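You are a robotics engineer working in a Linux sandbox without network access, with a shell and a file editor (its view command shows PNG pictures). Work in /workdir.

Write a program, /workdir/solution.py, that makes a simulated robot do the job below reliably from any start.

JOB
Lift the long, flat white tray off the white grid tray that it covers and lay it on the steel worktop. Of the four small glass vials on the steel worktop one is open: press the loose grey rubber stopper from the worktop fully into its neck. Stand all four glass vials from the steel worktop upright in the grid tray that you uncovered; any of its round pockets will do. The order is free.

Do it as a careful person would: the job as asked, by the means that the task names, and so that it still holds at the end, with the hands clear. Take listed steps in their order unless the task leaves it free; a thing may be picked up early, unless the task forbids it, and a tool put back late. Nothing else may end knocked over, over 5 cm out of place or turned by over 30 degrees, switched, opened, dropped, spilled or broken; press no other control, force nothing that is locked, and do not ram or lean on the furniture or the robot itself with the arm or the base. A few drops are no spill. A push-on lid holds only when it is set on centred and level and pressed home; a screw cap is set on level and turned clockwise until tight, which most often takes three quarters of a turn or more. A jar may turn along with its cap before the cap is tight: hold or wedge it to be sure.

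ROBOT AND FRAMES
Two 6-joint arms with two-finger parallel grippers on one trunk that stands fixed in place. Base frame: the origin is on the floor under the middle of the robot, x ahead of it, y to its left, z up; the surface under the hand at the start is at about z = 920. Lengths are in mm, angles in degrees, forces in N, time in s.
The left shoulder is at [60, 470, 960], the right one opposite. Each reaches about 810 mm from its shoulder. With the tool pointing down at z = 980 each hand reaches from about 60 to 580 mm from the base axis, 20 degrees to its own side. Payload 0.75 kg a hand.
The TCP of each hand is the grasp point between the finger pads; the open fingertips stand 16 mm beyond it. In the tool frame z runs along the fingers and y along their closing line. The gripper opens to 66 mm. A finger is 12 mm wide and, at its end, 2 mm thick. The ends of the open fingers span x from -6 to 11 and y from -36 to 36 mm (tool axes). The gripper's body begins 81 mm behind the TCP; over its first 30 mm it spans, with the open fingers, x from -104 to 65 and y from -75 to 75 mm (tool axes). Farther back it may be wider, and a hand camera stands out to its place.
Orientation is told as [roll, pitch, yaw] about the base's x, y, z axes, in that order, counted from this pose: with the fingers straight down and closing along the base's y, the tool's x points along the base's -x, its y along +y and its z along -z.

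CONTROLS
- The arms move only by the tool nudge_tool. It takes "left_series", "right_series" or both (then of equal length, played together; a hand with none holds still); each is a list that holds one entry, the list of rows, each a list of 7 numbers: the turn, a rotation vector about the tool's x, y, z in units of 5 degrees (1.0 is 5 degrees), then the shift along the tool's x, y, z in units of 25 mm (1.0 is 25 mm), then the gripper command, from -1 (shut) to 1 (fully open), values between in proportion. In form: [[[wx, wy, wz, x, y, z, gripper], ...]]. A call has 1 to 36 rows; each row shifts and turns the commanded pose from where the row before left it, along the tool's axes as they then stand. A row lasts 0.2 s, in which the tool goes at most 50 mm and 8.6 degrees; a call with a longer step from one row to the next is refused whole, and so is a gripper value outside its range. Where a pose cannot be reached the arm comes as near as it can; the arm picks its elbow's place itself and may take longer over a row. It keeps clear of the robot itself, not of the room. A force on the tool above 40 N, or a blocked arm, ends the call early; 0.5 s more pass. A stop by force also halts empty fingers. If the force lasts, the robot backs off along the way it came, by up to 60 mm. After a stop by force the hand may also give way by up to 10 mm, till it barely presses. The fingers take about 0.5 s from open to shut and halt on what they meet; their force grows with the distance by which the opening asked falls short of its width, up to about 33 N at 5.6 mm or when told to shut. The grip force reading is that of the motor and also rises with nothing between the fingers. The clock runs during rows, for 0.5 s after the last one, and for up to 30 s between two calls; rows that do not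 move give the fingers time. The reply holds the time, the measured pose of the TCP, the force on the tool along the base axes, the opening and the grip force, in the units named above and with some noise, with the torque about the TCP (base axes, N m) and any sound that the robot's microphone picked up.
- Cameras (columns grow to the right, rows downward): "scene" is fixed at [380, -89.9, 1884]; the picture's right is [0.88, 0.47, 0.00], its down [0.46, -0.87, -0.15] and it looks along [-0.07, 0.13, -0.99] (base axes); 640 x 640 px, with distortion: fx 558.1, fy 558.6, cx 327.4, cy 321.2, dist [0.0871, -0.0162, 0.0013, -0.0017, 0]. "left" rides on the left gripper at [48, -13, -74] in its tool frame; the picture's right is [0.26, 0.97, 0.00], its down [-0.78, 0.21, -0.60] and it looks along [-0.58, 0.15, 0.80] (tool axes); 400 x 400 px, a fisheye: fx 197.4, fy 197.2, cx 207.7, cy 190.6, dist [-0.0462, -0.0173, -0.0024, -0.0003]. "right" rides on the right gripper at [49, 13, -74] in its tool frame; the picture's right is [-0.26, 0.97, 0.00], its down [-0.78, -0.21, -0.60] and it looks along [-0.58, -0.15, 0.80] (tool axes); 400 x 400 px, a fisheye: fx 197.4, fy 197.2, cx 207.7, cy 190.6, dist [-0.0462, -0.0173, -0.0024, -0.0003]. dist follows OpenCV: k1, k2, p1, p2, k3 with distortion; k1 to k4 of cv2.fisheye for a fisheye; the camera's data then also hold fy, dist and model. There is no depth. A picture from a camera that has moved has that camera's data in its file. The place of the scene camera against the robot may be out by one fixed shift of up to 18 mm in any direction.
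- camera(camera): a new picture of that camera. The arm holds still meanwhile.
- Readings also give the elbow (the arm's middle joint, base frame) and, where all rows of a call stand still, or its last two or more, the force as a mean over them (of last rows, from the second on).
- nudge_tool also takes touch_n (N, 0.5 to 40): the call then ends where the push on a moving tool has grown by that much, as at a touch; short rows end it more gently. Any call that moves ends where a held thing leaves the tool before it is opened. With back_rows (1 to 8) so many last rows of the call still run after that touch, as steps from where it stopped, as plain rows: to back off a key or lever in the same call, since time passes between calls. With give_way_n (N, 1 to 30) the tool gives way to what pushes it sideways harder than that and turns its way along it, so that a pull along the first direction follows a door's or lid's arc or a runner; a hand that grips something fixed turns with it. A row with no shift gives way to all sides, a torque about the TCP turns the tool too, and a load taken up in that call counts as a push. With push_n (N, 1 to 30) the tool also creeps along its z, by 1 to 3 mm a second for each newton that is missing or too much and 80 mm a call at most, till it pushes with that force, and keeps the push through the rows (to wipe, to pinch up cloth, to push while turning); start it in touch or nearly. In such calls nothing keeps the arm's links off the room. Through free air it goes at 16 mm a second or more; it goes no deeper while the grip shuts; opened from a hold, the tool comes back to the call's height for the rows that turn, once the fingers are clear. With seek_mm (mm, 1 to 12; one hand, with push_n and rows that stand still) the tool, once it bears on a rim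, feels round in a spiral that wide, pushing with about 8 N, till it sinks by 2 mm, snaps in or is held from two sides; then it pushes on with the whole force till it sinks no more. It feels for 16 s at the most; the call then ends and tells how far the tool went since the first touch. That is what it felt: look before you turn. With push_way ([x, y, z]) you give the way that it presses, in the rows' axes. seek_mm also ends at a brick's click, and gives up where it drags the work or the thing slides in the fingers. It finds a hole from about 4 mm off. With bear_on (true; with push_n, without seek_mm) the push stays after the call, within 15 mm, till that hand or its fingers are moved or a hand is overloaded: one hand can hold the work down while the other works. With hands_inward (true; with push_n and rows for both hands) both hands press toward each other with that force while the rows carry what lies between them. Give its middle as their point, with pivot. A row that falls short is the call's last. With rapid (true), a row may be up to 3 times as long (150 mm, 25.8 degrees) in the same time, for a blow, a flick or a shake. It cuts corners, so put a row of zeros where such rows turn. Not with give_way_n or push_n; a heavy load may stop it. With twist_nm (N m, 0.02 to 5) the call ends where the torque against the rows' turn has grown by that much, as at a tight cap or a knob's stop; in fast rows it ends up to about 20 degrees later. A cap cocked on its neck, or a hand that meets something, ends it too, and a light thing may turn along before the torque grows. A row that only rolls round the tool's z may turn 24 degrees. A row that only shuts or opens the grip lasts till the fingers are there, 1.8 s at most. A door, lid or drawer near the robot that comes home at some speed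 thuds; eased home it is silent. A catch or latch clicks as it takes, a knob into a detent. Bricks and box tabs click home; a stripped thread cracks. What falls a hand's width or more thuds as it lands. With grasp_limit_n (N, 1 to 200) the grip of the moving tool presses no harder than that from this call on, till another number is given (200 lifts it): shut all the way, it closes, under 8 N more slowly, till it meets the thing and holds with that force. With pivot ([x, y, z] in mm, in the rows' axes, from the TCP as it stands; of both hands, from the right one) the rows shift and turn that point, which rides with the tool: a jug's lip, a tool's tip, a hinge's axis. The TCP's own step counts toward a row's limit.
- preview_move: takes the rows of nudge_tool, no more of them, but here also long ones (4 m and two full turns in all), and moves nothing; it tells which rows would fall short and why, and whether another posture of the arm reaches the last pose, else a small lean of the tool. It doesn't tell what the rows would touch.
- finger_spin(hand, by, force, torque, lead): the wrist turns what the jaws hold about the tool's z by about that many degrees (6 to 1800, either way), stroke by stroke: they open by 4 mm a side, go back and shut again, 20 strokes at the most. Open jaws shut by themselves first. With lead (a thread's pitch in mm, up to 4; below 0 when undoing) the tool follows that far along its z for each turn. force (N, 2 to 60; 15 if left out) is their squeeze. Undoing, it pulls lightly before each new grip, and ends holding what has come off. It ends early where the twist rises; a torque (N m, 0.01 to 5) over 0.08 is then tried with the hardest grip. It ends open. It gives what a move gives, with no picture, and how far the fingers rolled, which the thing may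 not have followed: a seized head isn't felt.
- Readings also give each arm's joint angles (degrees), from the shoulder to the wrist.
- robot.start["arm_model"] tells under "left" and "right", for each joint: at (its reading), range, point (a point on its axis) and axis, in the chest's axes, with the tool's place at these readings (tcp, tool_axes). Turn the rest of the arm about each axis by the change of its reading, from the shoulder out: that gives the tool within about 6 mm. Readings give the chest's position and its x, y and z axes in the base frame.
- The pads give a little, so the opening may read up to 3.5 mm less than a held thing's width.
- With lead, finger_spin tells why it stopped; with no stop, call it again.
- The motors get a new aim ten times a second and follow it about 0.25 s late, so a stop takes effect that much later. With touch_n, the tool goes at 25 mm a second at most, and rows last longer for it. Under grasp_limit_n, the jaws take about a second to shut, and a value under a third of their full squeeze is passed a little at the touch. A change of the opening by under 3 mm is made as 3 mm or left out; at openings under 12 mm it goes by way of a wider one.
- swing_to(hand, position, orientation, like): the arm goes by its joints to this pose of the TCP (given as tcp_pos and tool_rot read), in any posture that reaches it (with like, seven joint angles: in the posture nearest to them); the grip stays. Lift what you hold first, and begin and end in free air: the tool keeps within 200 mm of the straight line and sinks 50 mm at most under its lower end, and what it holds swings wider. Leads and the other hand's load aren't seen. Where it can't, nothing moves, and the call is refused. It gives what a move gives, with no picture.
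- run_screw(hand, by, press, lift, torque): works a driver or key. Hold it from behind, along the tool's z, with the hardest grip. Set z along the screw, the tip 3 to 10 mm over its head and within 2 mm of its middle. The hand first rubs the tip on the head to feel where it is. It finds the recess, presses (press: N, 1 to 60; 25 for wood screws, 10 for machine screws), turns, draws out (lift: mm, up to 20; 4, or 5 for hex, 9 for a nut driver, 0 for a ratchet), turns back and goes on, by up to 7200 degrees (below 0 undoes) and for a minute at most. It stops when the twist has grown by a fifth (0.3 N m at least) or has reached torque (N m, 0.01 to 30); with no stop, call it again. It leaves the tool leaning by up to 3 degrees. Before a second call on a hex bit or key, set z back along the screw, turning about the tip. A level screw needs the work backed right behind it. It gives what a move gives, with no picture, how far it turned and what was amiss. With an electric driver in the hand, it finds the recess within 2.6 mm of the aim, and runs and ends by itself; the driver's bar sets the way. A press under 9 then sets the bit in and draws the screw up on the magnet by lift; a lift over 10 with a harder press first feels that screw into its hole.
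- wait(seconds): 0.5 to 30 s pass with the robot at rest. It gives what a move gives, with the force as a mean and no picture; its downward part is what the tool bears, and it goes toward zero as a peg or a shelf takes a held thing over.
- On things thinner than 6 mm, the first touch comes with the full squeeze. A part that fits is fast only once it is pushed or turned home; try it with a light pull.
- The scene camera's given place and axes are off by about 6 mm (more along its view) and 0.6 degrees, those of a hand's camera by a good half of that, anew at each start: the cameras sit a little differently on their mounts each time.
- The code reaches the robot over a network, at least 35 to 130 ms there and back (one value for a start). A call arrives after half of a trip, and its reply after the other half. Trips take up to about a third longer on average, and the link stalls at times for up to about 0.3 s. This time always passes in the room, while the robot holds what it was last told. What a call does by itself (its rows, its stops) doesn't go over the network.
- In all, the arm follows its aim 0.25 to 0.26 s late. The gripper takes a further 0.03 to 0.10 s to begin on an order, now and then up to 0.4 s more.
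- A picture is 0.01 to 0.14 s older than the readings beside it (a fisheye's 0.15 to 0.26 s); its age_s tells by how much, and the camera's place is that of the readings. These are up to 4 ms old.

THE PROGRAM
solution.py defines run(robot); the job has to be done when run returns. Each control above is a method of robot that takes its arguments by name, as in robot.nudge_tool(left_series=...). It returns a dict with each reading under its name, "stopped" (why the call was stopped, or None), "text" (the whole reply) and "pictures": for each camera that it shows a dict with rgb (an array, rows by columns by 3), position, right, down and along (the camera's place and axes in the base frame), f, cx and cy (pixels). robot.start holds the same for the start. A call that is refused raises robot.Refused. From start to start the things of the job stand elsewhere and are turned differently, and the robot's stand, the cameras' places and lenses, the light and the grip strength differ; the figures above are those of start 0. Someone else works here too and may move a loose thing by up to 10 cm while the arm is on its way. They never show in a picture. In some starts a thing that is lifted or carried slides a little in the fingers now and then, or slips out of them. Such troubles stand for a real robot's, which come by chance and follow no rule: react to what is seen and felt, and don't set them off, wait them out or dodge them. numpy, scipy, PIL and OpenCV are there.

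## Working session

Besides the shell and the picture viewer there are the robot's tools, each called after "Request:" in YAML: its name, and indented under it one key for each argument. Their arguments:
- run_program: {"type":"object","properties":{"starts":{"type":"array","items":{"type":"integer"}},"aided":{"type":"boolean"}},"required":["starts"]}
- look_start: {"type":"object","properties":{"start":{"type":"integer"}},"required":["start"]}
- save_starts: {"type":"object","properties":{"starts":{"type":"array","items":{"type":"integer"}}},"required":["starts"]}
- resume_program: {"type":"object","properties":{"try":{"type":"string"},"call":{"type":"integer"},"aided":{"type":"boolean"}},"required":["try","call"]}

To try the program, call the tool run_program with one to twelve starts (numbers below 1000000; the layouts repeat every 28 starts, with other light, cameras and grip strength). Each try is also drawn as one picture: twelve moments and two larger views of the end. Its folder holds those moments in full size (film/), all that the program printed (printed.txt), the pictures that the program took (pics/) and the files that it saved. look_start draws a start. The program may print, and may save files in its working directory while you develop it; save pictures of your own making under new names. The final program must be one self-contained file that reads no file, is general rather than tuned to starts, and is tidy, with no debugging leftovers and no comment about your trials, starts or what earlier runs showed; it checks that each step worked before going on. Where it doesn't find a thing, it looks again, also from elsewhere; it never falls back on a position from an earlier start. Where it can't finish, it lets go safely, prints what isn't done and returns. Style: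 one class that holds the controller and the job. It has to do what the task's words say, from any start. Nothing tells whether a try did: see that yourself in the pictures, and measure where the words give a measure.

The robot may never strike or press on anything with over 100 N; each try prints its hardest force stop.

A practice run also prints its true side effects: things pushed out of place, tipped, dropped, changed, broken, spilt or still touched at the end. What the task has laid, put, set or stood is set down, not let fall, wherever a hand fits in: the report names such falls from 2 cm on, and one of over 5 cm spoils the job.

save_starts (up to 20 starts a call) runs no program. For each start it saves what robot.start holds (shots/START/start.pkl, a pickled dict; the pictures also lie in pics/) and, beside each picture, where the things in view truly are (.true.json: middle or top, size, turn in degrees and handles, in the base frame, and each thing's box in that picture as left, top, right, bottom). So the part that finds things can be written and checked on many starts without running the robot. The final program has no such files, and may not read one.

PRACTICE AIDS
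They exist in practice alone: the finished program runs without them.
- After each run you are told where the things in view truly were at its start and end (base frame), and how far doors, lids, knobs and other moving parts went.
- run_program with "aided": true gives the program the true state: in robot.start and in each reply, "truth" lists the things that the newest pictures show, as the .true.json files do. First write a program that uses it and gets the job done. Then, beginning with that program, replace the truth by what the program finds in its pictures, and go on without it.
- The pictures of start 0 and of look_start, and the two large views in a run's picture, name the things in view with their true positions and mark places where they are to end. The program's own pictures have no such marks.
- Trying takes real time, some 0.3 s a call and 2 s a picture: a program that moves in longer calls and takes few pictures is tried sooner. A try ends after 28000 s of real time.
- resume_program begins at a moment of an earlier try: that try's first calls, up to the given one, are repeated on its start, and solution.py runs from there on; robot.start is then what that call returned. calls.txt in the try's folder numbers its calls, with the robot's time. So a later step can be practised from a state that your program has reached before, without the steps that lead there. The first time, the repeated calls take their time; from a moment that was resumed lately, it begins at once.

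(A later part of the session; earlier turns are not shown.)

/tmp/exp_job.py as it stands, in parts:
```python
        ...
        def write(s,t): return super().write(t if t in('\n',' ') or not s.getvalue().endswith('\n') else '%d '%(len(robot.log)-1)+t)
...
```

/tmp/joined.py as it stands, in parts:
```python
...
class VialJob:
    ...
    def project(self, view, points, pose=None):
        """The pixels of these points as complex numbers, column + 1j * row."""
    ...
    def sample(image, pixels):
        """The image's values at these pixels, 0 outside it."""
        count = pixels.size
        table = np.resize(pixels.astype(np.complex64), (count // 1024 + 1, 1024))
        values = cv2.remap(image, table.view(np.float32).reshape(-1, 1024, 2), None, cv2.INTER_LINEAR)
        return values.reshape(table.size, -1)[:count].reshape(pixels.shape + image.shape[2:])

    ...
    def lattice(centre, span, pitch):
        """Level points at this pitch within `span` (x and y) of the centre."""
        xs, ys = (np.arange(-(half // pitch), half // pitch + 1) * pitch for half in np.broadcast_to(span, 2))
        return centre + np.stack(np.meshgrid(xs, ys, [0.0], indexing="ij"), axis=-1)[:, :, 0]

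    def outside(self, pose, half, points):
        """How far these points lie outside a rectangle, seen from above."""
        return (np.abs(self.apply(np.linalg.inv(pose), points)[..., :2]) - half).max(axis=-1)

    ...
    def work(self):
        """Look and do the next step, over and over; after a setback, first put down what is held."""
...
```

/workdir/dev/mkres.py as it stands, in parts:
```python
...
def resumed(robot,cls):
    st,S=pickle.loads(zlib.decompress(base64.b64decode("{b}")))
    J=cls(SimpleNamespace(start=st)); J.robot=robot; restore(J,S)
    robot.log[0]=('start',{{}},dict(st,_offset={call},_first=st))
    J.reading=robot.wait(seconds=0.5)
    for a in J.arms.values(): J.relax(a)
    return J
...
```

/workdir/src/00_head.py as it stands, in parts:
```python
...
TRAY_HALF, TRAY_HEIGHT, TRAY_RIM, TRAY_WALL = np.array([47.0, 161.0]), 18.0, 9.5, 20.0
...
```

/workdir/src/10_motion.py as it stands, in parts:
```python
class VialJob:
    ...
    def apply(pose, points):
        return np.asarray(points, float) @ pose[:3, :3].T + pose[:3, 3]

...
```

```bash
cd /workdir; cat src/40_plan.py; cat dev/harness.py dev/aided.py dev/build.sh dev/mkres.py /tmp/exp_job.py
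```

```text
    # ---------------------------------------------------------------- planning

    def hand_points(self, opening):
        """Points all over the fingers, the camera and the front of the gripper's body."""
        depths = np.linspace(FINGER[0, 0], FINGER[-1, 0], 10)
        sections = np.transpose([np.interp(-depths, -FINGER[:, 0], column) for column in FINGER.T])
        fingers = [self.finger_corners(sections, opening, side).reshape(-1, 3) for side in (-1, 1)]
        body = [[x, y, -81] for x in np.linspace(-104, 65, 7) for y in np.linspace(-75, 75, 7)]
        return np.vstack([*fingers, body, [[x, y, -71] for x in (38, 65) for y in (-26, 0, 26)]])

    def clearance(self, points, but=None):
        """The least distance of each set of points from the worktop and all on it but one thing."""
        z = points[..., 2]
        gaps = [z - self.worktop, np.maximum(self.outside(self.grid, GRID_HALF, points), z - self.grid[2, 3])]
        if self.tray is not None and but is not self.tray:
            gaps.append(np.maximum(self.outside(self.tray, TRAY_HALF, points), z - self.tray[2, 3] - TRAY_HEIGHT))
        for thing in self.things:
            if thing is not but:
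                beside = np.linalg.norm(points[..., :2] - thing.foot[:2], axis=-1) - VIAL_RADIUS
                gaps.append(np.maximum(beside, z - thing.foot[2] - HEIGHT[thing.kind]))
        return np.min(gaps, axis=(0, -1))

    def postures(self, arm, point, lean, points, but):
        """Ways to bring the fingertips to a point, best first: (cost, pose) each."""
        found = []
        for swing in np.arange(-90, 91, 15) * (1.0 if lean <= 10 else 0.6):
            pose = self.tool_pose(point, self.bearing(arm, point) + swing, lean, FINGERTIPS)
            stretch = np.linalg.norm(self.apply(pose, WRIST_CENTRE) - arm.points[SHOULDER])
            if stretch < ARM_LENGTH:
                room = self.clearance(self.apply(pose, points), but)
                if room > 2.5:
                    cost = 0.1 * abs(swing) + 0.5 * max(0, stretch - 570) + 0.3 * max(0, 14 - room) ** 2
                    found.append((cost, pose))
        return sorted(found, key=lambda entry: entry[0])

    def pocket_floor(self, pocket, grid=None):
        return self.apply(self.grid if grid is None else grid, POCKETS[pocket] - POCKET_DEPTH * UP)

    def carry_height(self, thing, start, end):
        """The least height at which a vial's foot passes clear of everything on a straight way."""
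        way = np.linspace(start, end, 30)
        for height in self.grid[2, 3] + np.array([12, 33]):
            way[:, 2] = height
            others = [other for other in self.things if other is not thing
                      and other.foot[2] + HEIGHT[other.kind] > height - 8]
            if all(np.linalg.norm(way[:, :2] - other.foot[:2], axis=1).min() > 44 for other in others):
                return height
        return self.grid[2, 3] + 45

    def plan_stowing(self, vial):
        """The arm, the grasp and the pocket that suit this vial best."""
        taken = self.pocket_floor(self.used_pockets)
        points, plans = self.hand_points(AROUND[vial.kind]), []
        for arm in self.arms.values():
            for lean in range(0, 56, 5):
                grasps = self.postures(arm, vial.foot + GRIP[vial.kind] * UP, lean, points, vial)
                if not grasps or (plans and lean > min(plan.cost for plan in plans)):
                    continue
                for pocket in range(len(POCKETS)):
                    floor = self.pocket_floor(pocket)
                    nearest = min([np.linalg.norm((floor - foot)[:2]) for foot in taken], default=np.inf)
                    places = self.postures(arm, floor + GRIP[vial.kind] * UP, lean, points, vial) if nearest > 20 else []
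                    if places:
                        height = self.carry_height(vial, vial.foot, floor)
                        cost = (lean + grasps[0][0] + places[0][0] + 0.3 * max(0, 60 - nearest)
                                + 0.5 * (height - self.grid[2, 3] - 12) + 0.02 * np.linalg.norm(floor - vial.foot))
                        plans.append(SimpleNamespace(cost=cost, arm=arm, grasp=grasps[0][1], place=places[0][1],
                                                     pocket=pocket, height=height))
        return self.cheapest(plans)

    def plan_stoppering(self, stopper, vial):
        """The arm and the poses that suit taking the stopper to the vial's mouth best."""
        points, plans = self.hand_points(AROUND[STOPPER]), []
        for arm in self.arms.values():
            for lean in range(0, 56, 5):
                grasps = self.postures(arm, stopper.foot + GRIP[STOPPER] * UP, lean, points, stopper)
                places = self.postures(arm, vial.foot + VIAL_HEIGHT * UP, lean, points, vial)
                if grasps and places:
                    plans.append(SimpleNamespace(cost=lean + grasps[0][0] + places[0][0], arm=arm,
                                                 grasp=grasps[0][1], place=places[0][1]))
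        return self.cheapest(plans)

    def plan_visit(self, thing, point):
        """The arm and the pose that suit bringing the empty fingertips to a point on a thing best."""
        points = self.hand_points(AROUND[thing.kind])
        return self.cheapest([SimpleNamespace(cost=lean + cost, arm=arm, lean=lean, grasp=pose, place=pose)
                              for arm in self.arms.values() for lean in range(0, 56, 5)
                              for cost, pose in self.postures(arm, point, lean, points, thing)])

    def cheapest(self, plans):
        """The best of these plans whose poses are all in reach, or None."""
        for plan in sorted(plans, key=lambda plan: plan.cost):
            poses = plan.grasp, plan.place, *getattr(plan, "way", ())
            if all(self.solve(plan.arm, pose) is not None for pose in poses):
                return plan
        return None

    def tray_pinches(self):
        """Poses, in the tray's frame, that pinch the middle of a long wall with the inner finger upright."""
        for side in (-1, 1):
            point = np.array([side * (TRAY_HALF[0] - TRAY_WALL / 2 - 2), 0, GRIP[TRAY]])
            for heading in (-90, 90):
                for lean in range(0, 41, 10):
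                    pinch = self.tool_pose(point, heading, lean, FINGERTIPS)
                    yield lean, self.nudged(pinch, np.array([0, 0, 0, 0, side * FINGER_TAPER, 0]), point)

    def rate_spot(self, view, spot):
        """The cost of laying the tray at this spot, and the height for its way there."""
        footprint = self.project(view, self.apply(spot, self.lattice(np.zeros(3), TRAY_HALF + 25, 3)))
        clutter = (self.sample(view.edges, footprint) > 0.85).mean()
        unseen = 1 - self.sample(view.clear, footprint).mean()
        way = [self.between(self.tray, spot, share) for share in np.linspace(0, 1, 15)]
        room, passes = np.inf, True
        for thing in self.things:
            gaps = [self.outside(pose, TRAY_HALF, thing.foot) for pose in way]
            room = min(room, gaps[-1])
            passes &= thing.kind == STOPPER or min(gaps) > min(25, gaps[0] - 1)
        cost = (3000 * clutter + 100 * unseen + 0.02 * np.linalg.norm((spot - self.tray)[:2, 3])
                + 0.5 * max(0, 110 - room) + 60 * (not passes))
        return cost if room > 35 else np.inf, self.grid[2, 3] + (15 if passes else 40)

    def plan_uncovering(self, view):
        """The arm, the pinch on the tray, a bare part of the worktop for it, and the way there."""
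        plans, points = [], self.hand_points(AROUND[TRAY])
        points = points[points[:, 2] < 0]
        pinches = [(0.5 * lean + max(0, 10 - self.clearance(self.apply(self.tray @ pinch, points), self.tray)) ** 2, pinch)
                   for lean, pinch in self.tray_pinches()]
        for along in np.r_[-460:-319:20, 320:461:20]:
            for across in (-70, -35, 0, 35):
                spot = self.grid @ self.pose([across, along, -GRID_HEIGHT], np.eye(3))
                cost, height = self.rate_spot(view, spot)
                level = self.turn(np.arctan2(self.tray[1, 0], self.tray[0, 0]) * UP)
                way = self.pose([*self.tray[:2, 3], height], level), self.pose([*spot[:2, 3], height], spot[:3, :3])
                plans += [SimpleNamespace(cost=cost + more, arm=arm, spot=spot, grasp=self.tray @ pinch,
                                          place=spot @ pinch, way=[pose @ pinch for pose in way])
                          for arm in self.arms.values() for more, pinch in pinches if cost < np.inf]
        return self.cheapest(plans)


import pickle, time, traceback
class Logged:
    def __init__(s, robot):
        s.r = robot; s.start = robot.start; s.Refused = robot.Refused; s.log = [('start', {}, dict(robot.start))]
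    def __getattr__(s, name):
        def f(**k):
            o = getattr(s.r, name)(**k); s.log.append((name, k, dict(o)))
            if o.get('stopped'): print('STOPPED', len(s.log) - 1, o['stopped'])
            return o
        return f
    def save(s): pickle.dump(s.log, open('log.pkl', 'wb'))
def state_of(J):
    import copy
    return copy.deepcopy(dict(grid=J.grid, tray=J.tray, things=J.things, scene=J.scene_correction,
        arms={h: {k: getattr(a, k) for k in ('mount', 'mount_by_fingers', 'offsets', 'slack', 'sightings', 'opening')} for h, a in J.arms.items()}))
def restore(J, S):
    J.grid, J.tray, J.things, J.scene_correction = S['grid'], S['tray'], S['things'], S['scene']
    for h, a in J.arms.items():
        for k, v in S['arms'][h].items(): setattr(a, k, v)
class Dev(VialJob):
    def look(self, arm=None):
        v = super().look(arm); log = self.robot.log
        log[-1][2]['state'] = state_of(self); log[-1][2]['by'] = [f.name for f in traceback.extract_stack()[-3:-1]]
        return v
def run(robot):
    np.set_printoptions(precision=2, suppress=True, linewidth=220, sign=' ')
    r = Logged(robot)
    try: experiment(r)
    except Exception as e: print('CRASH',repr(e),[(f.name,f.lineno) for f in traceback.extract_tb(e.__traceback__)[-4:]])
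    finally: r.save()
class Aided(Dev):
    def survey(self):
        v=super().survey()
        for n,k,o in self.robot.log[::-1]:
            if n=='camera':
                for t in o.get('truth',[]):
                    if t.get('tilt',0)>=8 and ('vial' in t['name'] or 'stopper' in t['name'] or 'white' in t['name']): print('TIPPED',t['name'],t['centre'],t['tilt'])
                break
        return v
    def calibrate_arm(self,arm):
        super().calibrate_arm(arm); r=self.calibrate()
        print('cal',arm.hand,len(arm.sightings),np.degrees(arm.offsets),self.grid[:3,3],'res',np.abs(r).max().round(1),(arm.mount-arm.camera)[:3,3])
cd /workdir; touch /tmp/res.py; (cat src/00_head.py; echo; cat src/[1-8]*.py dev/harness.py dev/aided.py /tmp/res.py /tmp/exp.py) > solution.py; python3 -c "import solution"; python3 dev/lint.py solution.py
# usage: mkres.py run call  -> /tmp/res.py with resumed(robot, cls)
import sys,pickle,base64,zlib,numpy as np
run,call=sys.argv[1],int(sys.argv[2])
L=pickle.load(open(f'/workdir/runs/{run}/log.pkl','rb'))
off=L[0][2].get('_offset',0)
st=dict(L[0][2].get('_first',L[0][2])); st['pictures']={c:{k:v for k,v in p.items() if k!='rgb'} for c,p in st['pictures'].items()}; st.pop('truth',None)
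S=[o['state'] for n,k,o in L[:call-off+1] if 'state' in o][-1]
b=base64.b64encode(zlib.compress(pickle.dumps((st,S)))).decode()
open('/tmp/res.py','w').write(f'''
import base64,zlib
def resumed(robot,cls):
    st,S=pickle.loads(zlib.decompress(base64.b64decode("{b}")))
    J=cls(SimpleNamespace(start=st)); J.robot=robot; restore(J,S)
    robot.log[0]=('start',{{}},dict(st,_offset={call},_first=st))
    J.reading=robot.wait(seconds=0.5)
    for a in J.arms.values(): J.relax(a)
    return J
''')
def experiment(robot):
    import sys,io,contextlib
    class Tee(io.StringIO):
        def write(s,t): return super().write(t if t in('\n',' ') or not s.getvalue().endswith('\n') else '%d '%(len(robot.log)-1)+t)
    buf=Tee(); buf.write('\n')
    try:
        with contextlib.redirect_stdout(buf): Aided(robot).work()
    finally:
        open('out.txt','w').write(buf.getvalue())
        print('\n'.join(l[:110] for l in buf.getvalue().split('\n') if l.partition(' ')[2].startswith(('Setback','STOPPED','TIPPED','Not done','LOST','GRID'))))
```

```bash
cd /workdir; cat src/50_job.py
```

```text
    # ---------------------------------------------------------------- getting ready

    def locate_grid(self):
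        """Find the grid from above. As long as it stands where it stood, that corrects the camera."""
        view, reaches = self.look(), (3, 2, 1.5, 1.5)
        seen = self.fit_grid(view, self.grid, reaches)
        if seen is None:
            middle = self.pose([*WORK_CENTRE, GRID_TOP], np.eye(3))
            seen = self.fit_grid(view, self.spot_grid(view, middle, WORK_HALF, [0], np.arange(-88, 90, 4)), reaches)
        if seen is None:
            raise Setback("the grid tray was not found")
        sight = seen[:3, 3] - view.pose[:3, 3]
        centre = seen[:3, 3] + sight / sight[2] * ((GRID_TOP if self.grid is None else self.grid[2, 3]) - seen[2, 3])
        level = self.pose(centre, self.turn(self.turn_vector(seen[:3, :3])[2] * UP))
        if self.grid is None:
            self.grid = level
        elif (np.array(self.gap(self.grid, level)) > (3, 1)).any():
            print("GRID MOVED", np.array(self.gap(self.grid, level)))  # dbg
            self.move_grid(level)
        correction = self.grid @ np.linalg.inv(seen)
        self.scene_correction, view.pose = correction @ self.scene_correction, correction @ view.pose
        return view

    def move_grid(self, pose):
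        """Take note that the grid has been shifted, with the vials in it."""
        for arm in self.arms.values():
            arm.sightings = [(angles, np.linalg.inv(pose) @ self.grid @ camera) for angles, camera in arm.sightings]
        self.grid = pose
        for vial in self.stowed():
            vial.foot = self.pocket_floor(vial.pocket)

    def calibrate_camera(self, arm):
        """Look at the fingers against the bright worktop, at a few openings."""
        towards = self.grid[:3, 3] - arm.points[SHOULDER]
        spot = arm.points[SHOULDER] + towards * min(0.7, 460 / np.linalg.norm(towards))
        spot[2] = TRAVEL_HEIGHT + 30
        self.travel(arm, self.solve(arm, self.tool_pose(spot, self.bearing(arm, spot), 0, FINGERTIPS)))
        views = []
        for opening in (66, 50, 36):
            self.grip(arm, opening)
            views.append(self.look(arm))
        if not self.calibrate_mount(arm, views):
            raise Setback(f"the {arm.hand} camera did not find its fingers")

    def calibrate_arm(self, arm):
        """Look at the grid from several sides, and fit the arm and its camera to what is seen."""
        if arm.mount_by_fingers is arm.camera:
            self.calibrate_camera(arm)
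        for swing, lean, distance in VIEWPOINTS:
            if self.peer(arm, self.grid[:3, 3], swing, lean, (15, 0, distance)):
                self.sight_grid(self.look(arm))
        if not self.calibrated(arm):
            raise Setback(f"the {arm.hand} camera did not find the grid tray")

    @staticmethod
    def calibrated(arm):
        return len(arm.sightings) >= 3

    def peer(self, arm, point, swing, lean, local):
        """Bring the open hand to where this point lies at its `local`; False if it can't reach."""
        for more in range(lean, 56, 5):
            angles = self.solve(arm, self.tool_pose(point, self.bearing(arm, point) + swing, more, local))
            if angles is not None:
                arm.opening = FULL_OPENING
                self.travel(arm, angles)
                return True
        return False

    def sight_grid(self, view):
        """Fit the grid in a hand's picture and add that to the calibration; False if it isn't seen."""
        arm = view.arm
        span = 15 if self.calibrated(arm) else 30 if arm.sightings else 70
        seen = self.fit_grid(view, self.spot_grid(view, self.grid, (span, span), np.arange(-6, 7, 3), np.arange(-8, 9, 2)))
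        if seen is not None:
            arm.sightings.append((view.angles, np.linalg.inv(seen) @ view.pose))
            before = self.grid
            self.calibrate()
            self.follow_grid(self.grid @ np.linalg.inv(before))
        return seen is not None

    def follow_grid(self, change):
        """Move what was measured against the grid along with a better estimate of its pose."""
        self.scene_correction = change @ self.scene_correction
        self.tray = None if self.tray is None else change @ self.tray
        for thing in self.things:
            thing.foot = self.apply(change, thing.foot)

    def survey(self):
        """With the hands drawn back, see from above how the job stands and where everything is."""
        self.park()
        view = self.locate_grid()
        self.locate_tray(view)
        if not self.covered():
            self.check_pockets(view)
        self.things = self.stowed()
        self.find_things(view, WORK_CENTRE, WORK_HALF)
        print("survey", *[f"{t.kind[:9]} {t.foot[0]:.0f},{t.foot[1]:.0f} {t.score:.2f};" for t in self.things if t.pocket is None])  # dbg
        return view

    def locate_tray(self, view):
        """Find the tray near where it was; on the worktop it may lie beyond the picture's edge."""
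        near = self.grid if self.tray is None else self.tray
        if self.sample(view.clear, self.project(view, self.apply(near, self.tray_outline()))).mean() < 0.25:
            return
        for span, turns in ((20, 3), (120, 15), (200, 45)):
            tray, score = self.find_tray(view, near, span, turns)
            print("tray", tray[:3, 3], round(score, 2), (view.pockets > 0.5).sum())  # dbg
            if score > (0.6 if span < 100 else 0.45):
                self.tray = tray
                return
        raise Setback("the white tray was not found")

    def covered(self):
        return self.tray is None or self.tray[2, 3] > self.worktop + 5

    def check_pockets(self, view):
        """Forget the vials that don't show in their pockets, and a stopper that doesn't show on its vial."""
        floors = self.pocket_floor(np.arange(len(POCKETS)))
        disc = np.vstack([self.arc(radius, 40, 2 * radius) for radius in (3, 6, 8, 10, 12)]).mean(axis=1)
        shades = np.log((self.sample(view.gray, self.project(view, floors[:, None] + disc)) + 1) / view.white)
        if self.empty_pockets is None:
            self.empty_pockets = shades
        change = np.percentile(np.abs(shades - self.empty_pockets), 75, axis=1)
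        print("filled", np.array([change[v.pocket] for v in self.stowed()]), np.sort(change)[-1 - len(self.stowed())].round(2))  # dbg
        for vial in self.stowed():
            if change[vial.pocket] < 0.14:
                print("LOST", vial.kind)  # dbg
                self.things = [thing for thing in self.things if thing is not vial]
        if self.stoppered:
            feet = self.lattice(self.stoppered.foot, 2, 1).reshape(-1, 3)
            top = min(np.percentile(self.shades(view, view.gray, foot, 6.5, HEIGHT[CLOSED], 16), 90) for foot in feet)
            print("capped", round(top / view.white, 2))  # dbg
            if top > 0.5 * view.white:
                self.stoppered.kind, self.stoppered, self.snapped = OPEN, None, False

    def search(self, kinds):
        """Go over the worktop with the hands' cameras until a thing of these kinds is seen."""
        for along in (-200, 200, -380, 380):
            spot = np.r_[self.grid[:2, 3] + [0, along], self.worktop]
            arm = min(self.arms.values(), key=lambda arm: np.linalg.norm(spot - arm.points[SHOULDER]))
            self.park()
            if not self.calibrated(arm):
                self.calibrate_arm(arm)
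            if self.peer(arm, spot, 0, 0, self.apply(arm.mount, [0, 0, 260])):
                self.find_things(self.look(arm), spot, (180, 130))
                if self.loose(kinds):
                    return self.park()
        raise Setback(f"no loose {' or '.join(kinds)} was found")

    def loose(self, kinds):
        return [thing for thing in self.things if thing.pocket is None and thing.kind in kinds]

    def stowed(self):
        return [thing for thing in self.things if thing.pocket is not None]

    # ---------------------------------------------------------------- handling

    def hover(self, arm, pose, height):
        """Go to where lowering the fingertips by `height` gives this pose."""
        angles = self.solve(arm, pose)
        if angles is None:
            raise Setback("a pose is out of reach")
        goal = self.at_height(arm, angles, FINGERTIPS, self.apply(pose, FINGERTIPS)[2] + height)
        now, then = self.where(arm), self.forward(arm, goal)[0]
        if arm.load or np.linalg.norm((now - then)[:2, 3]) < 25:
            self.carry(arm, then, 22 if arm.load else 12)
        else:
            self.travel(arm, goal)

    def set_down(self, arm, local, target, tolerance=0.5):
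        self.line_up(arm, local, target, tolerance)
        return self.go_to_height(arm, local, target[2])

    def remeasure(self, arm, thing, views, span):
        """Take a thing's place from one more close look at it."""
        views.append(self.look(arm))
        foot, score = self.measure(views, thing.kind, np.r_[thing.foot[:2], self.worktop], span)
        print("measured", thing.kind, foot - thing.foot, round(score, 2))  # dbg
        if score < 0.42:
            self.bare_places.append(thing.foot)
            raise Setback(f"the {thing.kind} is not where it was")
        thing.foot = foot

    def take(self, arm, thing, grasp):
        """Grip a vial or the stopper; the fingers go by close looks at it."""
        arm.opening, planned, views = AROUND[thing.kind], thing.foot, []
        for above, span in ((45, 12), (14, 4)):
            self.hover(arm, self.shifted(grasp, thing.foot - planned), HEIGHT[thing.kind] - GRIP[thing.kind] + above)
            self.remeasure(arm, thing, views, span)
        grasp = self.shifted(grasp, thing.foot - planned)
        if self.set_down(arm, FINGERTIPS, self.apply(grasp, FINGERTIPS)) > 3:
            raise Setback(f"the fingers did not get round the {thing.kind}")
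        self.remeasure(arm, thing, views, 2.4)
        self.close_on(arm, thing.kind, thing.foot, grasp)
        arm.load.foot[1] = 0

    def close_on(self, arm, kind, foot, grasp):
        self.grip(arm, *np.linspace(AROUND[kind], SQUEEZE[kind], 5)[1:])
        into_hand = np.linalg.inv(self.where(arm))
        arm.load = SimpleNamespace(kind=kind, grasp=grasp, foot=self.apply(into_hand, foot), axis=into_hand[:3, 2])
        print("width", self.width(arm), arm.load.foot)  # dbg
        self.check_hold(arm)
        self.look(arm)  # dbg

    def holds(self, arm):
        return arm.load is not None and 1.8 < self.width(arm) - SQUEEZE[arm.load.kind] < 15

    def check_hold(self, arm):
        if not self.holds(arm):
            raise Setback(f"the {arm.load.kind} is not in the fingers")

    def ferry(self, arm, place, height):
        """Carry the load, with its foot at this height, to where lowering it gives the pose `place`."""
        self.go_to_height(arm, arm.load.foot, height, 2)
        self.check_hold(arm)
        self.look(arm)  # dbg
        self.hover(arm, place, height - self.apply(place, arm.load.foot)[2])
        self.check_hold(arm)

    def insert(self, arm, mouth, depth):
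        """Lower the load's foot into a hole. Where it lands on the rim, try nearer and farther."""
        ahead = self.where(arm)[:3, 0] * [-1, -1, 0]
        for shift in (0, -2.4, 2.4, -4.8, 4.8):
            self.go_to_height(arm, arm.load.foot, mouth[2] + 8, 2)
            self.check_hold(arm)
            self.line_up(arm, arm.load.foot, mouth + shift * ahead / np.linalg.norm(ahead))
            above = self.go_to_height(arm, arm.load.foot, mouth[2] - depth, wary=20)
            print("insert", shift, round(depth, 1), round(above, 1), self.apply(self.where(arm), arm.load.foot) - mouth)  # dbg
            self.look(arm)  # dbg
            self.check_hold(arm)
            if above < depth / 2:
                return
            arm.load.foot -= max(0, above - depth) * self.where(arm)[2, :3]
        raise Setback(f"the {arm.load.kind} did not go in")

    def release(self, arm):
        """Open the fingers, gently at first, and draw them up."""
        if arm.load:
            if arm.load.kind == TRAY:
                self.tray = self.settled(self.where(arm) @ np.linalg.inv(arm.load.grasp) @ self.tray)
            self.grip(arm, *np.linspace(self.width(arm), AROUND[arm.load.kind], 4)[1:])
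            arm.load = None
        if self.apply(self.where(arm), FINGERTIPS)[2] < TRAVEL_HEIGHT - 15:
            self.go_to_height(arm, FINGERTIPS, TRAVEL_HEIGHT - 15, 5)

    def let_go(self, arm):
        """After a setback: put back what the hand still holds, and get it clear."""
        if self.holds(arm):
            self.relax(arm)
            home = self.apply(arm.load.grasp, arm.load.foot)[2]
            self.ferry(arm, arm.load.grasp, max(home + 15, self.apply(self.where(arm), arm.load.foot)[2] + 15))
            self.go_to_height(arm, arm.load.foot, home)
        self.release(arm)

    # ---------------------------------------------------------------- the steps

    def uncover_grid(self, view):
        plan = self.plan_uncovering(view)
        if not plan:
            raise Setback("neither arm can take the white tray to a bare place")
        arm = plan.arm
        if not self.calibrated(arm):
            return self.calibrate_arm(arm)
        arm.opening = AROUND[TRAY]
        for height in (48, 26):
            self.hover(arm, plan.grasp, height)
        self.check_tray()
        if self.set_down(arm, FINGERTIPS, self.apply(plan.grasp, FINGERTIPS), 0.8) > 3.5:
            raise Setback("the fingers did not get round the white tray's wall")
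        self.check_tray()
        self.close_on(arm, TRAY, self.tray[:3, 3], plan.grasp)
        miss = np.linalg.inv(plan.grasp) @ self.where(arm)
        for pose in (*plan.way, self.shifted(plan.place, 10 * UP)):
            self.carry(arm, pose @ miss)
            self.check_hold(arm)
            self.look(arm)  # dbg
        above = self.go_to_height(arm, arm.load.foot, self.worktop - 1)
        print("tray above", above, plan.spot[:3, 3], plan.cost)  # dbg
        self.look(arm)  # dbg
        self.release(arm)

    def check_tray(self):
        seen, score = self.find_tray(self.look(), self.tray, 60, 9)
        change = np.linalg.inv(self.tray) @ seen
        print("tray check", change[:3, 3], round(score, 2))  # dbg
        if (np.abs(change[:2, 3]) > (3.5, 15)).any() or self.gap(seen, self.tray)[1] > 3:
            raise Setback("the white tray is not where it was")

    def stow_next(self):
        """Stow the first vial for which there is a free way: the open one, then the nearest."""
        vials = self.loose((OPEN, CLOSED))
        vials.sort(key=lambda vial: (vial.kind != OPEN, np.linalg.norm(vial.foot - self.grid[:3, 3])))
        for vial in vials:
            plan = self.plan_stowing(vial)
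            if plan:
                return self.stow(vial, plan) if self.calibrated(plan.arm) else self.calibrate_arm(plan.arm)
            self.bare_places.append(vial.foot)
        raise Setback("neither arm has a free way to a vial")

    def stow(self, vial, plan):
        arm, floor = plan.arm, self.pocket_floor(plan.pocket)
        print("stow", vial.kind, vial.foot, arm.hand, plan.pocket, round(plan.cost))  # dbg
        self.take(arm, vial, plan.grasp)
        self.ferry(arm, self.shifted(plan.place, floor - self.apply(plan.place, arm.load.foot)), plan.height)
        floor = self.look_at_pocket(arm, plan.pocket)[1]
        self.insert(arm, floor + POCKET_DEPTH * UP, POCKET_DEPTH / 2)
        above = self.go_to_height(arm, arm.load.foot, floor[2])
        print("above floor", round(above, 1))  # dbg
        vial.pocket, vial.foot = plan.pocket, self.pocket_floor(plan.pocket)
        self.used_pockets.append(plan.pocket)
        self.release(arm)

    def look_at_pocket(self, arm, pocket):
        """A hand's picture, and the middle of the pocket's floor by the pockets that it shows."""
        view = self.look(arm)
        seen = self.fit_grid(view, self.grid)
        floor = self.pocket_floor(pocket, seen)
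        print("pocket", floor - self.pocket_floor(pocket), (view.pockets > .5).sum())  # dbg
        if seen is None or np.linalg.norm(floor - self.pocket_floor(pocket)) > 5:
            raise Setback("the grid tray is not where it was")
        return view, floor

    def insert_stopper(self):
        stopper, vial = self.loose([STOPPER])[0], next(vial for vial in self.stowed() if vial.kind == OPEN)
        plan = self.plan_stoppering(stopper, vial)
        if not plan:
            self.bare_places.append(stopper.foot)
            raise Setback("neither arm has a free way to take the stopper to the vial")
        arm, lip = plan.arm, vial.foot + VIAL_HEIGHT * UP
        if not self.calibrated(arm):
            return self.calibrate_arm(arm)
        print("stopper", stopper.foot, arm.hand, round(plan.cost))  # dbg
        self.take(arm, stopper, plan.grasp)
        self.ferry(arm, self.shifted(plan.place, lip - self.apply(plan.place, arm.load.foot)), lip[2] + 24)
        view, floor = self.look_at_pocket(arm, vial.pocket)
        foot, score = self.measure([view], NECK, floor, 2)
        print("vial", foot - floor, round(score, 2))  # dbg
        self.measure_load(view)
        self.insert(arm, foot + VIAL_HEIGHT * UP, (plan.place[:3, :3] @ (FINGERTIPS - arm.load.foot))[2])
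        self.release(arm)
        vial.kind, self.stoppered, self.snapped = CLOSED, vial, False

    def measure_load(self, view):
        """Take from a picture how far ahead or back the load sits between the fingers."""
        load = view.arm.load
        feet = load.foot + np.outer(np.arange(-3, 3.1, 0.1), np.cross([0, 1, 0], load.axis))
        scores = self.rate(view, load.kind, self.apply(view.tool, feet), view.tool[:3, :3] @ load.axis)
        print("in hand", feet[scores.argmax()] - load.foot, scores.max().round(2))  # dbg
        if scores.max() > 0.35:
            load.foot = feet[scores.argmax()]

    def press_stopper(self):
        """Press with the shut fingertips until the stopper snaps home."""
        vial, top = self.stoppered, (HEIGHT[CLOSED] + PROUD) * UP
        plan = self.plan_visit(vial, vial.foot + top)
        if not plan:
            raise Setback("neither arm has a free way to press the stopper")
        arm, tip = plan.arm, FINGERTIPS + [min(4.5, 0.45 * plan.lean), 0, 0]
        if not self.calibrated(arm):
            return self.calibrate_arm(arm)
        arm.opening = AROUND[STOPPER]
        self.hover(arm, self.shifted(plan.place, vial.foot + top - self.apply(plan.place, tip)), 16)
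        view, floor = self.look_at_pocket(arm, vial.pocket)
        foot, score = self.measure([view], CLOSED, floor + PROUD * UP, 2.5)
        print("rests", foot - floor, round(score, 2))  # dbg
        self.grip(arm, 0)
        self.set_down(arm, tip, foot + (HEIGHT[CLOSED] + 1) * UP)
        outward = (foot - arm.points[SHOULDER]) * [1, 1, 0]
        way = self.forward(arm, arm.aim)[0][:3, :3].T @ (-UP - 0.12 * outward / np.linalg.norm(outward))
        for force in (22, 26, 30):
            if not self.snapped:
                self.send(arm, [arm.aim] * 6, push_n=force, push_way=way.tolist())
                print("press", force, self.snapped, self.apply(self.where(arm), tip) - foot)  # dbg
        self.relax(arm)
        self.release(arm)
        if not self.snapped:
            raise Setback("the stopper did not snap home")

    def left_to_do(self):
        parts = {"the white tray is not laid on the worktop": self.covered(),
                 f"only {len(self.stowed())} of the four vials stand in the grid": len(self.stowed()) < 4,
                 "the stopper is not pressed home": not (self.stoppered and self.snapped)}
        return [text for text, left in parts.items() if left]

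    def step(self, view):
        """Do the next thing that is left."""
        can_stopper = any(vial.kind == OPEN for vial in self.stowed())
        if self.covered():
            self.uncover_grid(view)
        elif self.stoppered and not self.snapped:
            self.press_stopper()
        elif self.loose((OPEN, CLOSED)):
            self.stow_next()
        elif can_stopper and self.loose([STOPPER]):
            self.insert_stopper()
        else:
            self.search([kind for kind in KINDS if self.missing(kind) > 0])
            self.step(view)

    def work(self):
        """Look and do the next step, over and over; after a setback, first put down what is held."""
        setbacks = 0
        for arm in self.arms.values():
            self.relax(arm)
        for round_ in range(ROUNDS + 1):
            try:
                for arm in self.arms.values():
                    self.let_go(arm)
                view = self.survey()
                if not self.left_to_do() or setbacks >= SETBACKS or round_ == ROUNDS:
                    break
                self.step(view)
            except (Setback, self.robot.Refused) as setback:
                print("Setback:", setback)
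                self.look()  # dbg
                setbacks += 1
                if setbacks > SETBACKS + 1:
                    break
        for text in self.left_to_do():
            print("Not done:", text)
```

```bash
cd /workdir; cat dev/off.py dev/case.py dev/story.py dev/slides.py dev/mont.py; cat /tmp/exp.py; ls runs
```

```text
import sys,os,pickle,time,json,glob,numpy as np,cv2
sys.path.insert(0,'/workdir/dev')
from mont import mont
from geo import truth,start
src=''.join(open(f).read() for f in sorted(glob.glob('/workdir/src/[0-8]*.py')))
open('/tmp/joined.py','w').write(src)
exec(compile(src,'/tmp/joined.py','exec'))
np.set_printoptions(precision=2,suppress=True,linewidth=220,sign=' ')
class Fake:
    def __init__(s,st): s.start=st; s.cur=st
    def camera(s,camera): return s.cur
    def wait(s,seconds): return s.rd
def load(run): return pickle.load(open(f'/workdir/runs/{run}/log.pkl','rb'))
def replay(J,L,i):
    n,k,o=L[i]
    for j in range(i,-1,-1):
        if 'left_tcp_pos' in L[j][2]: J.reading=L[j][2]; break
    J.robot.cur=o; J.robot.rd=J.reading
    return J.look(J.arms.get(k['camera']))
def show(view,pix=(),sc=2,crop=None,mask=False,gamma=1.,label=None):
    im=view.picture['rgb'][:,:,::-1].copy()
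    if gamma!=1: im=(255*(im/255.)**gamma).astype(np.uint8)
    if mask: im[view.clear<.5,2]=120
    x0=y0=0
    if crop is not None:
        x0,y0,x1,y1=[int(v) for v in crop]; im=cv2.copyMakeBorder(im,200,200,200,200,0)[y0+200:y1+200,x0+200:x1+200]
    im=cv2.resize(im,None,fx=sc,fy=sc,interpolation=cv2.INTER_CUBIC)
    for P,col in zip(pix,[(0,0,255),(0,255,0),(255,128,0),(0,255,255)]*9):
        for p in np.ravel(P): cv2.circle(im,(int(((p.real-x0+.5)*sc-.5)*4),int(((p.imag-y0+.5)*sc-.5)*4)),4,col,-1,shift=2)
    if label is not None: cv2.putText(im,str(label),(3,14),0,0.5,(0,255,255),1)
    return im
def true_things(T):
    out=[]
    for t in T:
        if 'centre' not in t: continue
        if t['name']=='glass vial': out.append((OPEN,np.array(t['centre'][:2])))
        if t['name']=='stoppered vial': out.append((CLOSED,np.array(t['centre'][:2])))
        if t['name']=='rubber stopper' and t['centre'][2]<940: out.append((STOPPER,np.array(t['centre'][:2])))
    return out
def scene_job(i):
    st=start(i); J=VialJob(Fake(st)); G=np.array([t for t in truth(i) if 'grid' in t['name']][0]['centre'])+[0,0,14]
    v=J.look(); g=J.fit_grid(v,J.spot_grid(v,J.pose([450,50,GRID_TOP],np.eye(3)),(250,450),[0],[-4,0,4]),(2,1.5,1.5))
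    J.grid=J.pose(G,np.eye(3)); J.scene_correction=J.grid@np.linalg.inv(g); return J,J.look()
def set_state(J,S):
    J.grid,J.tray,J.things,J.scene_correction=S['grid'],S['tray'],S['things'],S['scene']
    for h,a in J.arms.items():
        for kk,vv in S['arms'][h].items(): setattr(a,kk,vv)
def views(run,by=None):
    L=load(run); J=VialJob(Fake(L[0][2]))
    for i,(n,k,o) in enumerate(L):
        if n=='camera' and (by is None or o['by'][-1] in by):
            set_state(J,o['state']); yield i,J,replay(J,L,i),o
def commands(L,J,hand):
    a=J.arms[hand]; cmd=None
    for i,(n,k,o) in enumerate(L):
        if 'left_tcp_pos' in o: J.reading=o
        if n=='swing_to' and k['hand']==hand:
            cmd=J.pose(k['position'],Rotation.from_euler('xyz',k['orientation'],degrees=True).as_matrix()*[-1,1,-1])
        elif n=='nudge_tool' and hand+'_series' in k:
            for r in k[hand+'_series'][0]: cmd=cmd@J.pose(np.array(r[3:6])*25,J.turn(np.radians(r[:3])*5))
        else: continue
        q=J.read_angles(a); yield i,k,o,np.degrees(q),np.degrees(J.inverse(a,cmd,q))
NAMES={'glass vial':OPEN,'stoppered vial':CLOSED,'rubber stopper':STOPPER}
def scenes(sel=lambda d:True):
    J=VialJob(Fake(start(0)))
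    for d in pickle.load(open('/tmp/scenes.pkl','rb')):
        if not sel(d): continue
        J.robot.cur={'pictures':{'scene':d['pic']}}; J.scene_correction=d['corr']; J.grid=d['grid']
        tray=[t for t in d['T'] if 'white' in t['name']][0]; J.tray=J.pose(np.array(tray['centre'])-9*UP,J.turn(np.radians(tray['yaw']+90)*UP))
        d['tr']=[(NAMES[t['name']],np.r_[t['centre'][:2],920.]) for t in d['T'] if t['name'] in NAMES and t['foot_top_z'][0]<922 and t.get('tilt',0)<5]
        yield d,J,J.look()
exec(open('/workdir/dev/off.py').read())
run=sys.argv[1]; idx=[int(a) for a in sys.argv[2:]]; ims=[]
for i,J,v,o in views(run):
    if i not in idx: continue
    T=[t for t in o.get('truth',[]) if 'centre' in t]; P=[]
    if v.arm:
        tip=J.apply(v.tool,FINGERTIPS); G=[t for t in T if t['name']=='side grid tray']
        near=sorted([t for t in T if t['name'] in NAMES],key=lambda t:np.linalg.norm(t['centre']-tip))[:2]
        print(i,o['by'][-1],'tip',tip,'w',v.opening,[(t['name'][:9],t['centre'],t['tilt']) for t in near],'grid est-true',J.grid[:2,3]-G[0]['centre'][:2] if G else None)
        P=[J.project(v,J.apply(J.grid,(POCKETS[:,None]+J.arc(14.4,0,12).mean(1))))]
    ims.append(show(v,P,sc=1.5 if v.arm else 1,label=i))
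mont(ims,3 if len(ims)!=4 else 2)
import sys,pickle,numpy as np
for run in sys.argv[1:]:
    L=pickle.load(open(f'/workdir/runs/{run}/log.pkl','rb')); last={}; print('==',run)
    for i,(n,k,o) in enumerate(L):
        if 'text' in o:
            x=[l for l in o['text'].split('\n') if not l.startswith(('left','right','chest','time'))]
            if n!='camera' and i and (x or o.get('stopped')): print(i,n,x,o.get('stopped'))
        if n in('camera','start') and 'truth' in o:
            for t in o['truth']:
                if t['name'] in('side grid tray',)+(('flat white tray',) if i<70 else ()):
                    v=(t['centre'],t['yaw'],t.get('tilt'))
                    if last.get(t['name'])!=v: print(i,o.get('by'),t['name'][:9],v); last[t['name']]=v
exec(open('/workdir/dev/off.py').read())
for run in sys.argv[1:]:
    L=load(run); J=VialJob(Fake(L[0][2])); ref=None; out=[]
    for i,(n,k,o) in enumerate(L):
        if n!='camera': J.reading=o if 'left_tcp_pos' in o else J.reading; continue
        if k['camera']=='scene' or o['by'][-1] not in('close_on','ferry','insert','look_at_pocket'): continue
        set_state(J,o['state']); a=J.arms[k['camera']]; w=J.width(a)
        if w>24 or w<13: continue
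        tool=J.where(a); tip=J.apply(tool,FINGERTIPS)
        T=[t for t in o['truth'] if 'centre' in t and ('vial' in t['name'] if w>18.3 else t['name']=='rubber stopper')]
        t=min(T,key=lambda t:np.linalg.norm(np.array(t['centre'])-tip))
        lean=np.degrees(np.arctan2(-tool[2,0],-tool[2,2]))
        if o['by'][-1]=='close_on': ref=lean; out.append('\n '+t['name'][:9]+' %.0f'%lean)
        out.append('%s(%.0f,%.0f)'%(o['by'][-1][0],tip[2]-t['centre'][2],t['tilt']-abs(lean-ref)))
    print(run,' '.join(out))
import sys,pickle,cv2,numpy as np
def mont(ims,cols,out='/workdir/v/a.png',scale=1):
    ims=[cv2.resize(i,None,fx=scale,fy=scale,interpolation=cv2.INTER_CUBIC) if scale!=1 else i for i in ims]
    H=max(i.shape[0] for i in ims);W=max(i.shape[1] for i in ims)
    ims=[cv2.copyMakeBorder(i,0,H-i.shape[0],0,W-i.shape[1],0) for i in ims]
    while len(ims)%cols: ims.append(np.zeros_like(ims[0]))
    cv2.imwrite(out,np.vstack([np.hstack(ims[i:i+cols]) for i in range(0,len(ims),cols)]))
if __name__=='__main__':
    L=pickle.load(open(sys.argv[1]+'/log.pkl','rb'))
    cols=int(sys.argv[2]); sc=float(sys.argv[3]); crop=None
    ims=[]
    for a in sys.argv[4:]:
        if ':' in a: crop=[int(v) for v in a.split(':')]; continue
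        for c,p in L[int(a)][2]['pictures'].items():
            im=p['rgb'][:,:,::-1].copy()
            if crop: im=im[crop[1]:crop[3],crop[0]:crop[2]].copy()
            im=cv2.resize(im,None,fx=sc,fy=sc,interpolation=cv2.INTER_CUBIC)
            cv2.putText(im,a,(5,20),0,0.6,(0,255,255),2); ims.append(im)
    mont(ims,cols,'v/a.png')
def experiment(robot):
    J=resumed(robot,Aided); J.things=[]; v=J.survey(); plan=J.plan_uncovering(v); arm=plan.arm
    arm.opening=AROUND[TRAY]
    for h in (48,26): J.hover(arm,plan.grasp,h)
    t=J.apply(plan.grasp,FINGERTIPS); print('axes',plan.grasp[:3,:3].T)
    print('probe',J.set_down(arm,FINGERTIPS,t-8*UP,0.8)-3); J.look(arm)
    J.go_to_height(arm,FINGERTIPS,t[2]+20,3)
    J.uncover_grid(v)
    for i,(n,k,o) in enumerate(robot.log):
        if n=='camera': print(i,[(t['centre'],t['tilt']) for t in o['truth'] if 'white' in t['name']])
        elif n=='nudge_tool' and o['left_gripper_width']<30: print(i,o['left_gripper_width'],o['left_gripper_force'])
003_start3
004_start3
005_start3
006_start3
007_start3
008_start3
009_start3
010_start3
011_start3
012_start3
013_start3
014_start3
015_start3
016_start3
017_start3
018_start3
019_start3
021_start1
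022_start10
022_start12
022_start14
022_start19
022_start5
022_start8
023_start12
026_start14
026_start5
026_start8
027_start0
027_start2
027_start4
027_start6
027_start7
027_start8
028_start8
```

```bash
cd /workdir; python3 - <<'E'
import re
p='src/40_plan.py'; s=open(p).read()
s=s.replace("""        footprint = self.project(view, self.apply(spot, self.lattice(np.zeros(3), TRAY_HALF + 25, 3)))
        clutter = (self.sample(view.edges, footprint) > 0.85).mean()
""","""        points = self.apply(spot, self.lattice(np.zeros(3), TRAY_HALF + 25, 3))
        footprint = self.project(view, points)
        clutter = ((self.sample(view.edges, footprint) > 0.85) & (self.outside(self.tray, TRAY_HALF, points) > 20)).mean()
""")
open(p,'w').write(s)
E
cat runs/027_start8/out.txt | head -30; cat runs/027_start8/calls.txt | sed -n 45,62p | cut -c1-150
python3 dev/mkres.py 027_start8 55
cat > /tmp/exp.py <<'E'
def experiment(robot):
    import sys,io,contextlib
    J=resumed(robot,Aided); J.things=[]
    J.work()
E
sh dev/build.sh
```

```text
7 tray [ 441.99  149.69  948.  ] 0.78 12
7 survey stoppered 542,350 0.85; stoppered 532,-50 0.85; stoppered 373,-149 0.82; open vial 460,-39 0.77; stopper 342,-50 0.82;
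32 cal left 4 [ 0.   -0.08  0.02  1.22 -1.73 -0.57] [ 432.74  146.46  948.13] res 0.7 [-0.44 -1.01 -0.68]
35 tray [ 432.74  146.46  948.13] 0.78 12
35 survey stoppered 536,345 0.86; stoppered 519,-54 0.84; stoppered 359,-151 0.83; open vial 448,-43 0.79; stopper 330,-51 0.83;
38 tray check [ 0.  0.] 0.63
46 tray check [ 0.  0.] 0.64
47 width 10.2 [  2.32  40.87  33.99]
53 STOPPED 53 stopped in row 17 (left hand): the held thing left the tool; the commanded pose is now the measured one
54 Setback: the arm was stopped on its way
59 tray [ 400.24  263.96  948.13] 0.48 21
59 survey stoppered 536,346 0.85; stoppered 519,-55 0.85; open vial 447,-43 0.83; stoppered 358,-152 0.82; stopper 329,-52 0.83;
59 TIPPED flat white tray [397.0, 306.0, 951.0] 8
63 tray check [ 61.87   1.5 ] 0.43
63 Setback: the white tray is not where it was
69 tray [ 419.44  350.66  948.13] 0.72 28
69 survey stoppered 536,345 0.86; stoppered 519,-55 0.85; open vial 447,-43 0.84; stoppered 358,-152 0.82; stopper 329,-52 0.82;
73 tray check [ 0.  0.] 0.59
80 tray check [ 0.8  0. ] 0.57
81 width 0.0 [  3.97 -40.05  34.29]
81 Setback: the white tray is not in the fingers
88 tray [ 419.44  350.66  948.13] 0.73 28
88 survey stoppered 536,345 0.85; stoppered 519,-55 0.85; open vial 447,-43 0.83; stoppered 358,-152 0.83; stopper 329,-52 0.83;
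92 tray check [ 0.  0.] 0.58
100 tray check [ 0.  0.] 0.57
101 width 0.0 [  5.24 -40.88  32.19]
101 Setback: the white tray is not in the fingers
108 tray [ 419.44  350.66  948.13] 0.72 28
108 survey stoppered 536,345 0.86; stoppered 519,-55 0.85; stoppered 358,-152 0.83; open vial 447,-43 0.83; stopper 329,-52 0.82;
45 85.0 s nudge_tool
46 85.0 s camera
47 87.5 s nudge_tool
48 88.5 s wait
49 88.6 s camera
50 91.1 s nudge_tool
51 92.2 s wait
52 92.2 s camera
53 96.9 s nudge_tool
54 97.6 s swing_to
55 97.7 s camera
56 99.3 s nudge_tool
57 104.4 s nudge_tool
58 105.2 s swing_to
59 105.2 s camera
60 117.9 s nudge_tool
61 120.5 s nudge_tool
62 123.0 s nudge_tool
```

Request:
resume_program:
  try: "027_start8"
  call: 55
  aided: true

```text
start 8: the program ran to its end; ended at 599 s after 314 calls; force stops 0; side effects: none; picture: runs/029_start8/film.png
truly, at the start (base frame, mm): flat white tray middle [430.0, 150.0, 957.0], turned -90.0 degrees; steel worktop top [426.0, 297.0, 920.0], turned -90.0 degrees; glass vial middle [449.0, -41.0, 944.0], turned 58.0 degrees; side grid tray middle [430.0, 150.0, 934.0], turned -90.0 degrees; stoppered vial middle [530.0, 350.0, 944.0], turned -90.0 degrees; stoppered vial middle [520.0, -50.0, 944.0], turned -90.0 degrees; stoppered vial middle [360.0, -150.0, 944.0], turned -90.0 degrees; rubber stopper middle [360.0, -150.0, 966.0], turned -90.0 degrees; rubber stopper middle [330.0, -50.0, 925.0], turned -90.0 degrees; rubber stopper middle [530.0, 350.0, 966.0], turned -90.0 degrees; rubber stopper middle [520.0, -50.0, 966.0], turned -90.0 degrees; lane stop peg middle [670.0, 455.0, 928.0], slid to 0.0 (shut 0.0, open 25.0)
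truly, at the end (base frame, mm): flat white tray middle [362.0, 470.0, 929.0], turned -90.0 degrees; steel worktop top [426.0, 297.0, 920.0], turned -90.0 degrees; glass vial middle [358.0, 69.0, 956.0], turned 74.0 degrees; side grid tray middle [430.0, 150.0, 934.0], turned -90.0 degrees; stoppered vial middle [503.0, 230.0, 956.0], turned -102.0 degrees; stoppered vial middle [431.0, 68.0, 956.0], turned -77.0 degrees; stoppered vial middle [504.0, 100.0, 956.0], turned -63.0 degrees; rubber stopper middle [358.0, 69.0, 978.0], turned -79.0 degrees; rubber stopper middle [431.0, 68.0, 978.0], turned -77.0 degrees; steel dish middle [330.0, -510.0, 929.0], turned -90.0 degrees; rubber stopper middle [503.0, 230.0, 978.0], turned -102.0 degrees; rubber stopper middle [504.0, 100.0, 978.0], turned -63.0 degrees
truly, parts that move: lane stop peg slides from 0 (shut) to 25 (open) mm: 0 at the start, 0 to 0 on the way, 0 at the end; infeed switch turns from 0 (shut) to 60 (open) degrees: 0 at the start, 0 to 0 on the way, 0 at the end; main switch turns from 0 (shut) to 60 (open) degrees: 60 at the start, 60 to 60 on the way, 60 at the end
filled [] 0.01
survey stoppered 541,353 0.85; stoppered 525,-47 0.84; open vial 454,-36 0.84; stoppered 366,-146 0.82; stopper 336,-45 0.84;
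stow open vial [454.   -36.2  919.37] right 0 36
measured open vial [ 1.2 -3.2  0. ] 0.74
measured open vial [ 0.   0.2 -0.2] 0.7
measured open vial [ 0.  -0.2 -0.4] 0.77
width 20.4 [ 13.97   0.53  41.39]
pocket [-0.64 -0.51 -1.31] 13
insert 0 8.0 -2.5 [  0.6    0.52 -10.47]
above floor 0.9
tray [ 373.08  466.49  919.37] 0.73 30
filled [ 0.28] 0.02
survey stoppered 541,353 0.85; stoppered 525,-47 0.84; stoppered 365,-145 0.82; stopper 336,-45 0.83;
stow stoppered vial [525.4  -47.4  919.37] right 12 48
measured stoppered vial [ 2.2 -1.   0. ] 0.94
measured stoppered vial [-0.4  0.   0. ] 0.91
measured stoppered vial [ 0.   0.  -0.2] 0.74
width 20.7 [ 18.5    0.91  39.34]
pocket [ 0.35 -0.82 -0.21] 22
insert 0 8.0 -2.4 [ -0.67  -0.97 -10.39]
above floor 0.0
tray [ 373.08  466.49  919.37] 0.73 30
filled [ 0.29  0.23] 0.07
survey stoppered 541,353 0.85; stoppered 366,-145 0.83; stopper 336,-45 0.84;
stow stoppered vial [ 540.8   353.2   919.37] left 29 5
measured stoppered vial [-4.2  1.2  0. ] 0.93
measured stoppered vial [ 0.  0.  0.] 0.93
measured stoppered vial [ 0.   0.   0.2] 0.95
width 20.1 [  4.31   1.28  42.38]
pocket [-1.19  1.38  0.58] 15
insert 0 8.0 -0.9 [-0.19 -0.24 -8.94]
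above floor -0.3
tray [ 373.08  466.49  919.37] 0.73 29
filled [ 0.3   0.23  0.23] 0.07
survey stoppered 366,-145 0.82; stopper 336,-45 0.84;
stow stoppered vial [ 365.6  -145.4   919.37] left 25 58
measured stoppered vial [ 8.6 -1.6  0. ] 0.7
measured stoppered vial [-0.2  0.2  0.2] 0.67
measured stoppered vial [-0.2  0.2  0.2] 0.51
width 19.7 [20.43 -0.85 34.96]
pocket [ 2.83  2.87 -0.35] 8
insert 0 8.0 -1.1 [-1.17 -0.14 -9.1 ]
above floor 1.5
tray [ 374.68  466.49  919.37] 0.72 29
filled [ 0.3   0.22  0.24  0.25] 0.07
survey stopper 335,-45 0.84;
stopper [335.4  -45.4  919.37] left 41
measured stopper [ 5.8 -1.8  0. ] 0.8
measured stopper [ 1.2 -0.6  0.2] 0.81
measured stopper [ 0.2 -0.4 -0.4] 0.72
width 16.3 [  4.74   0.03  20.81]
pocket [ 2.87 -1.21 -0.58] 23
vial [-0.4  1.2  0. ] 0.65
in hand [-0.2   0.    0.04] 0.57
insert 0 4.2 0.6 [ 0.9  -0.64 -3.65]
tray [ 372.68  465.69  919.37] 0.72 29
filled [ 0.24  0.21  0.24  0.26] 0.07
capped 0.33
survey
pocket [ 2.69 -1.49 -0.04] 20
rests [ 0.8  0.8  2. ] 0.76
press 22 True [ 1.55 -2.55 49.2 ]
tray [ 372.68  465.69  919.37] 0.73 29
filled [ 0.22  0.21  0.24  0.25] 0.07
capped 0.33
survey
```

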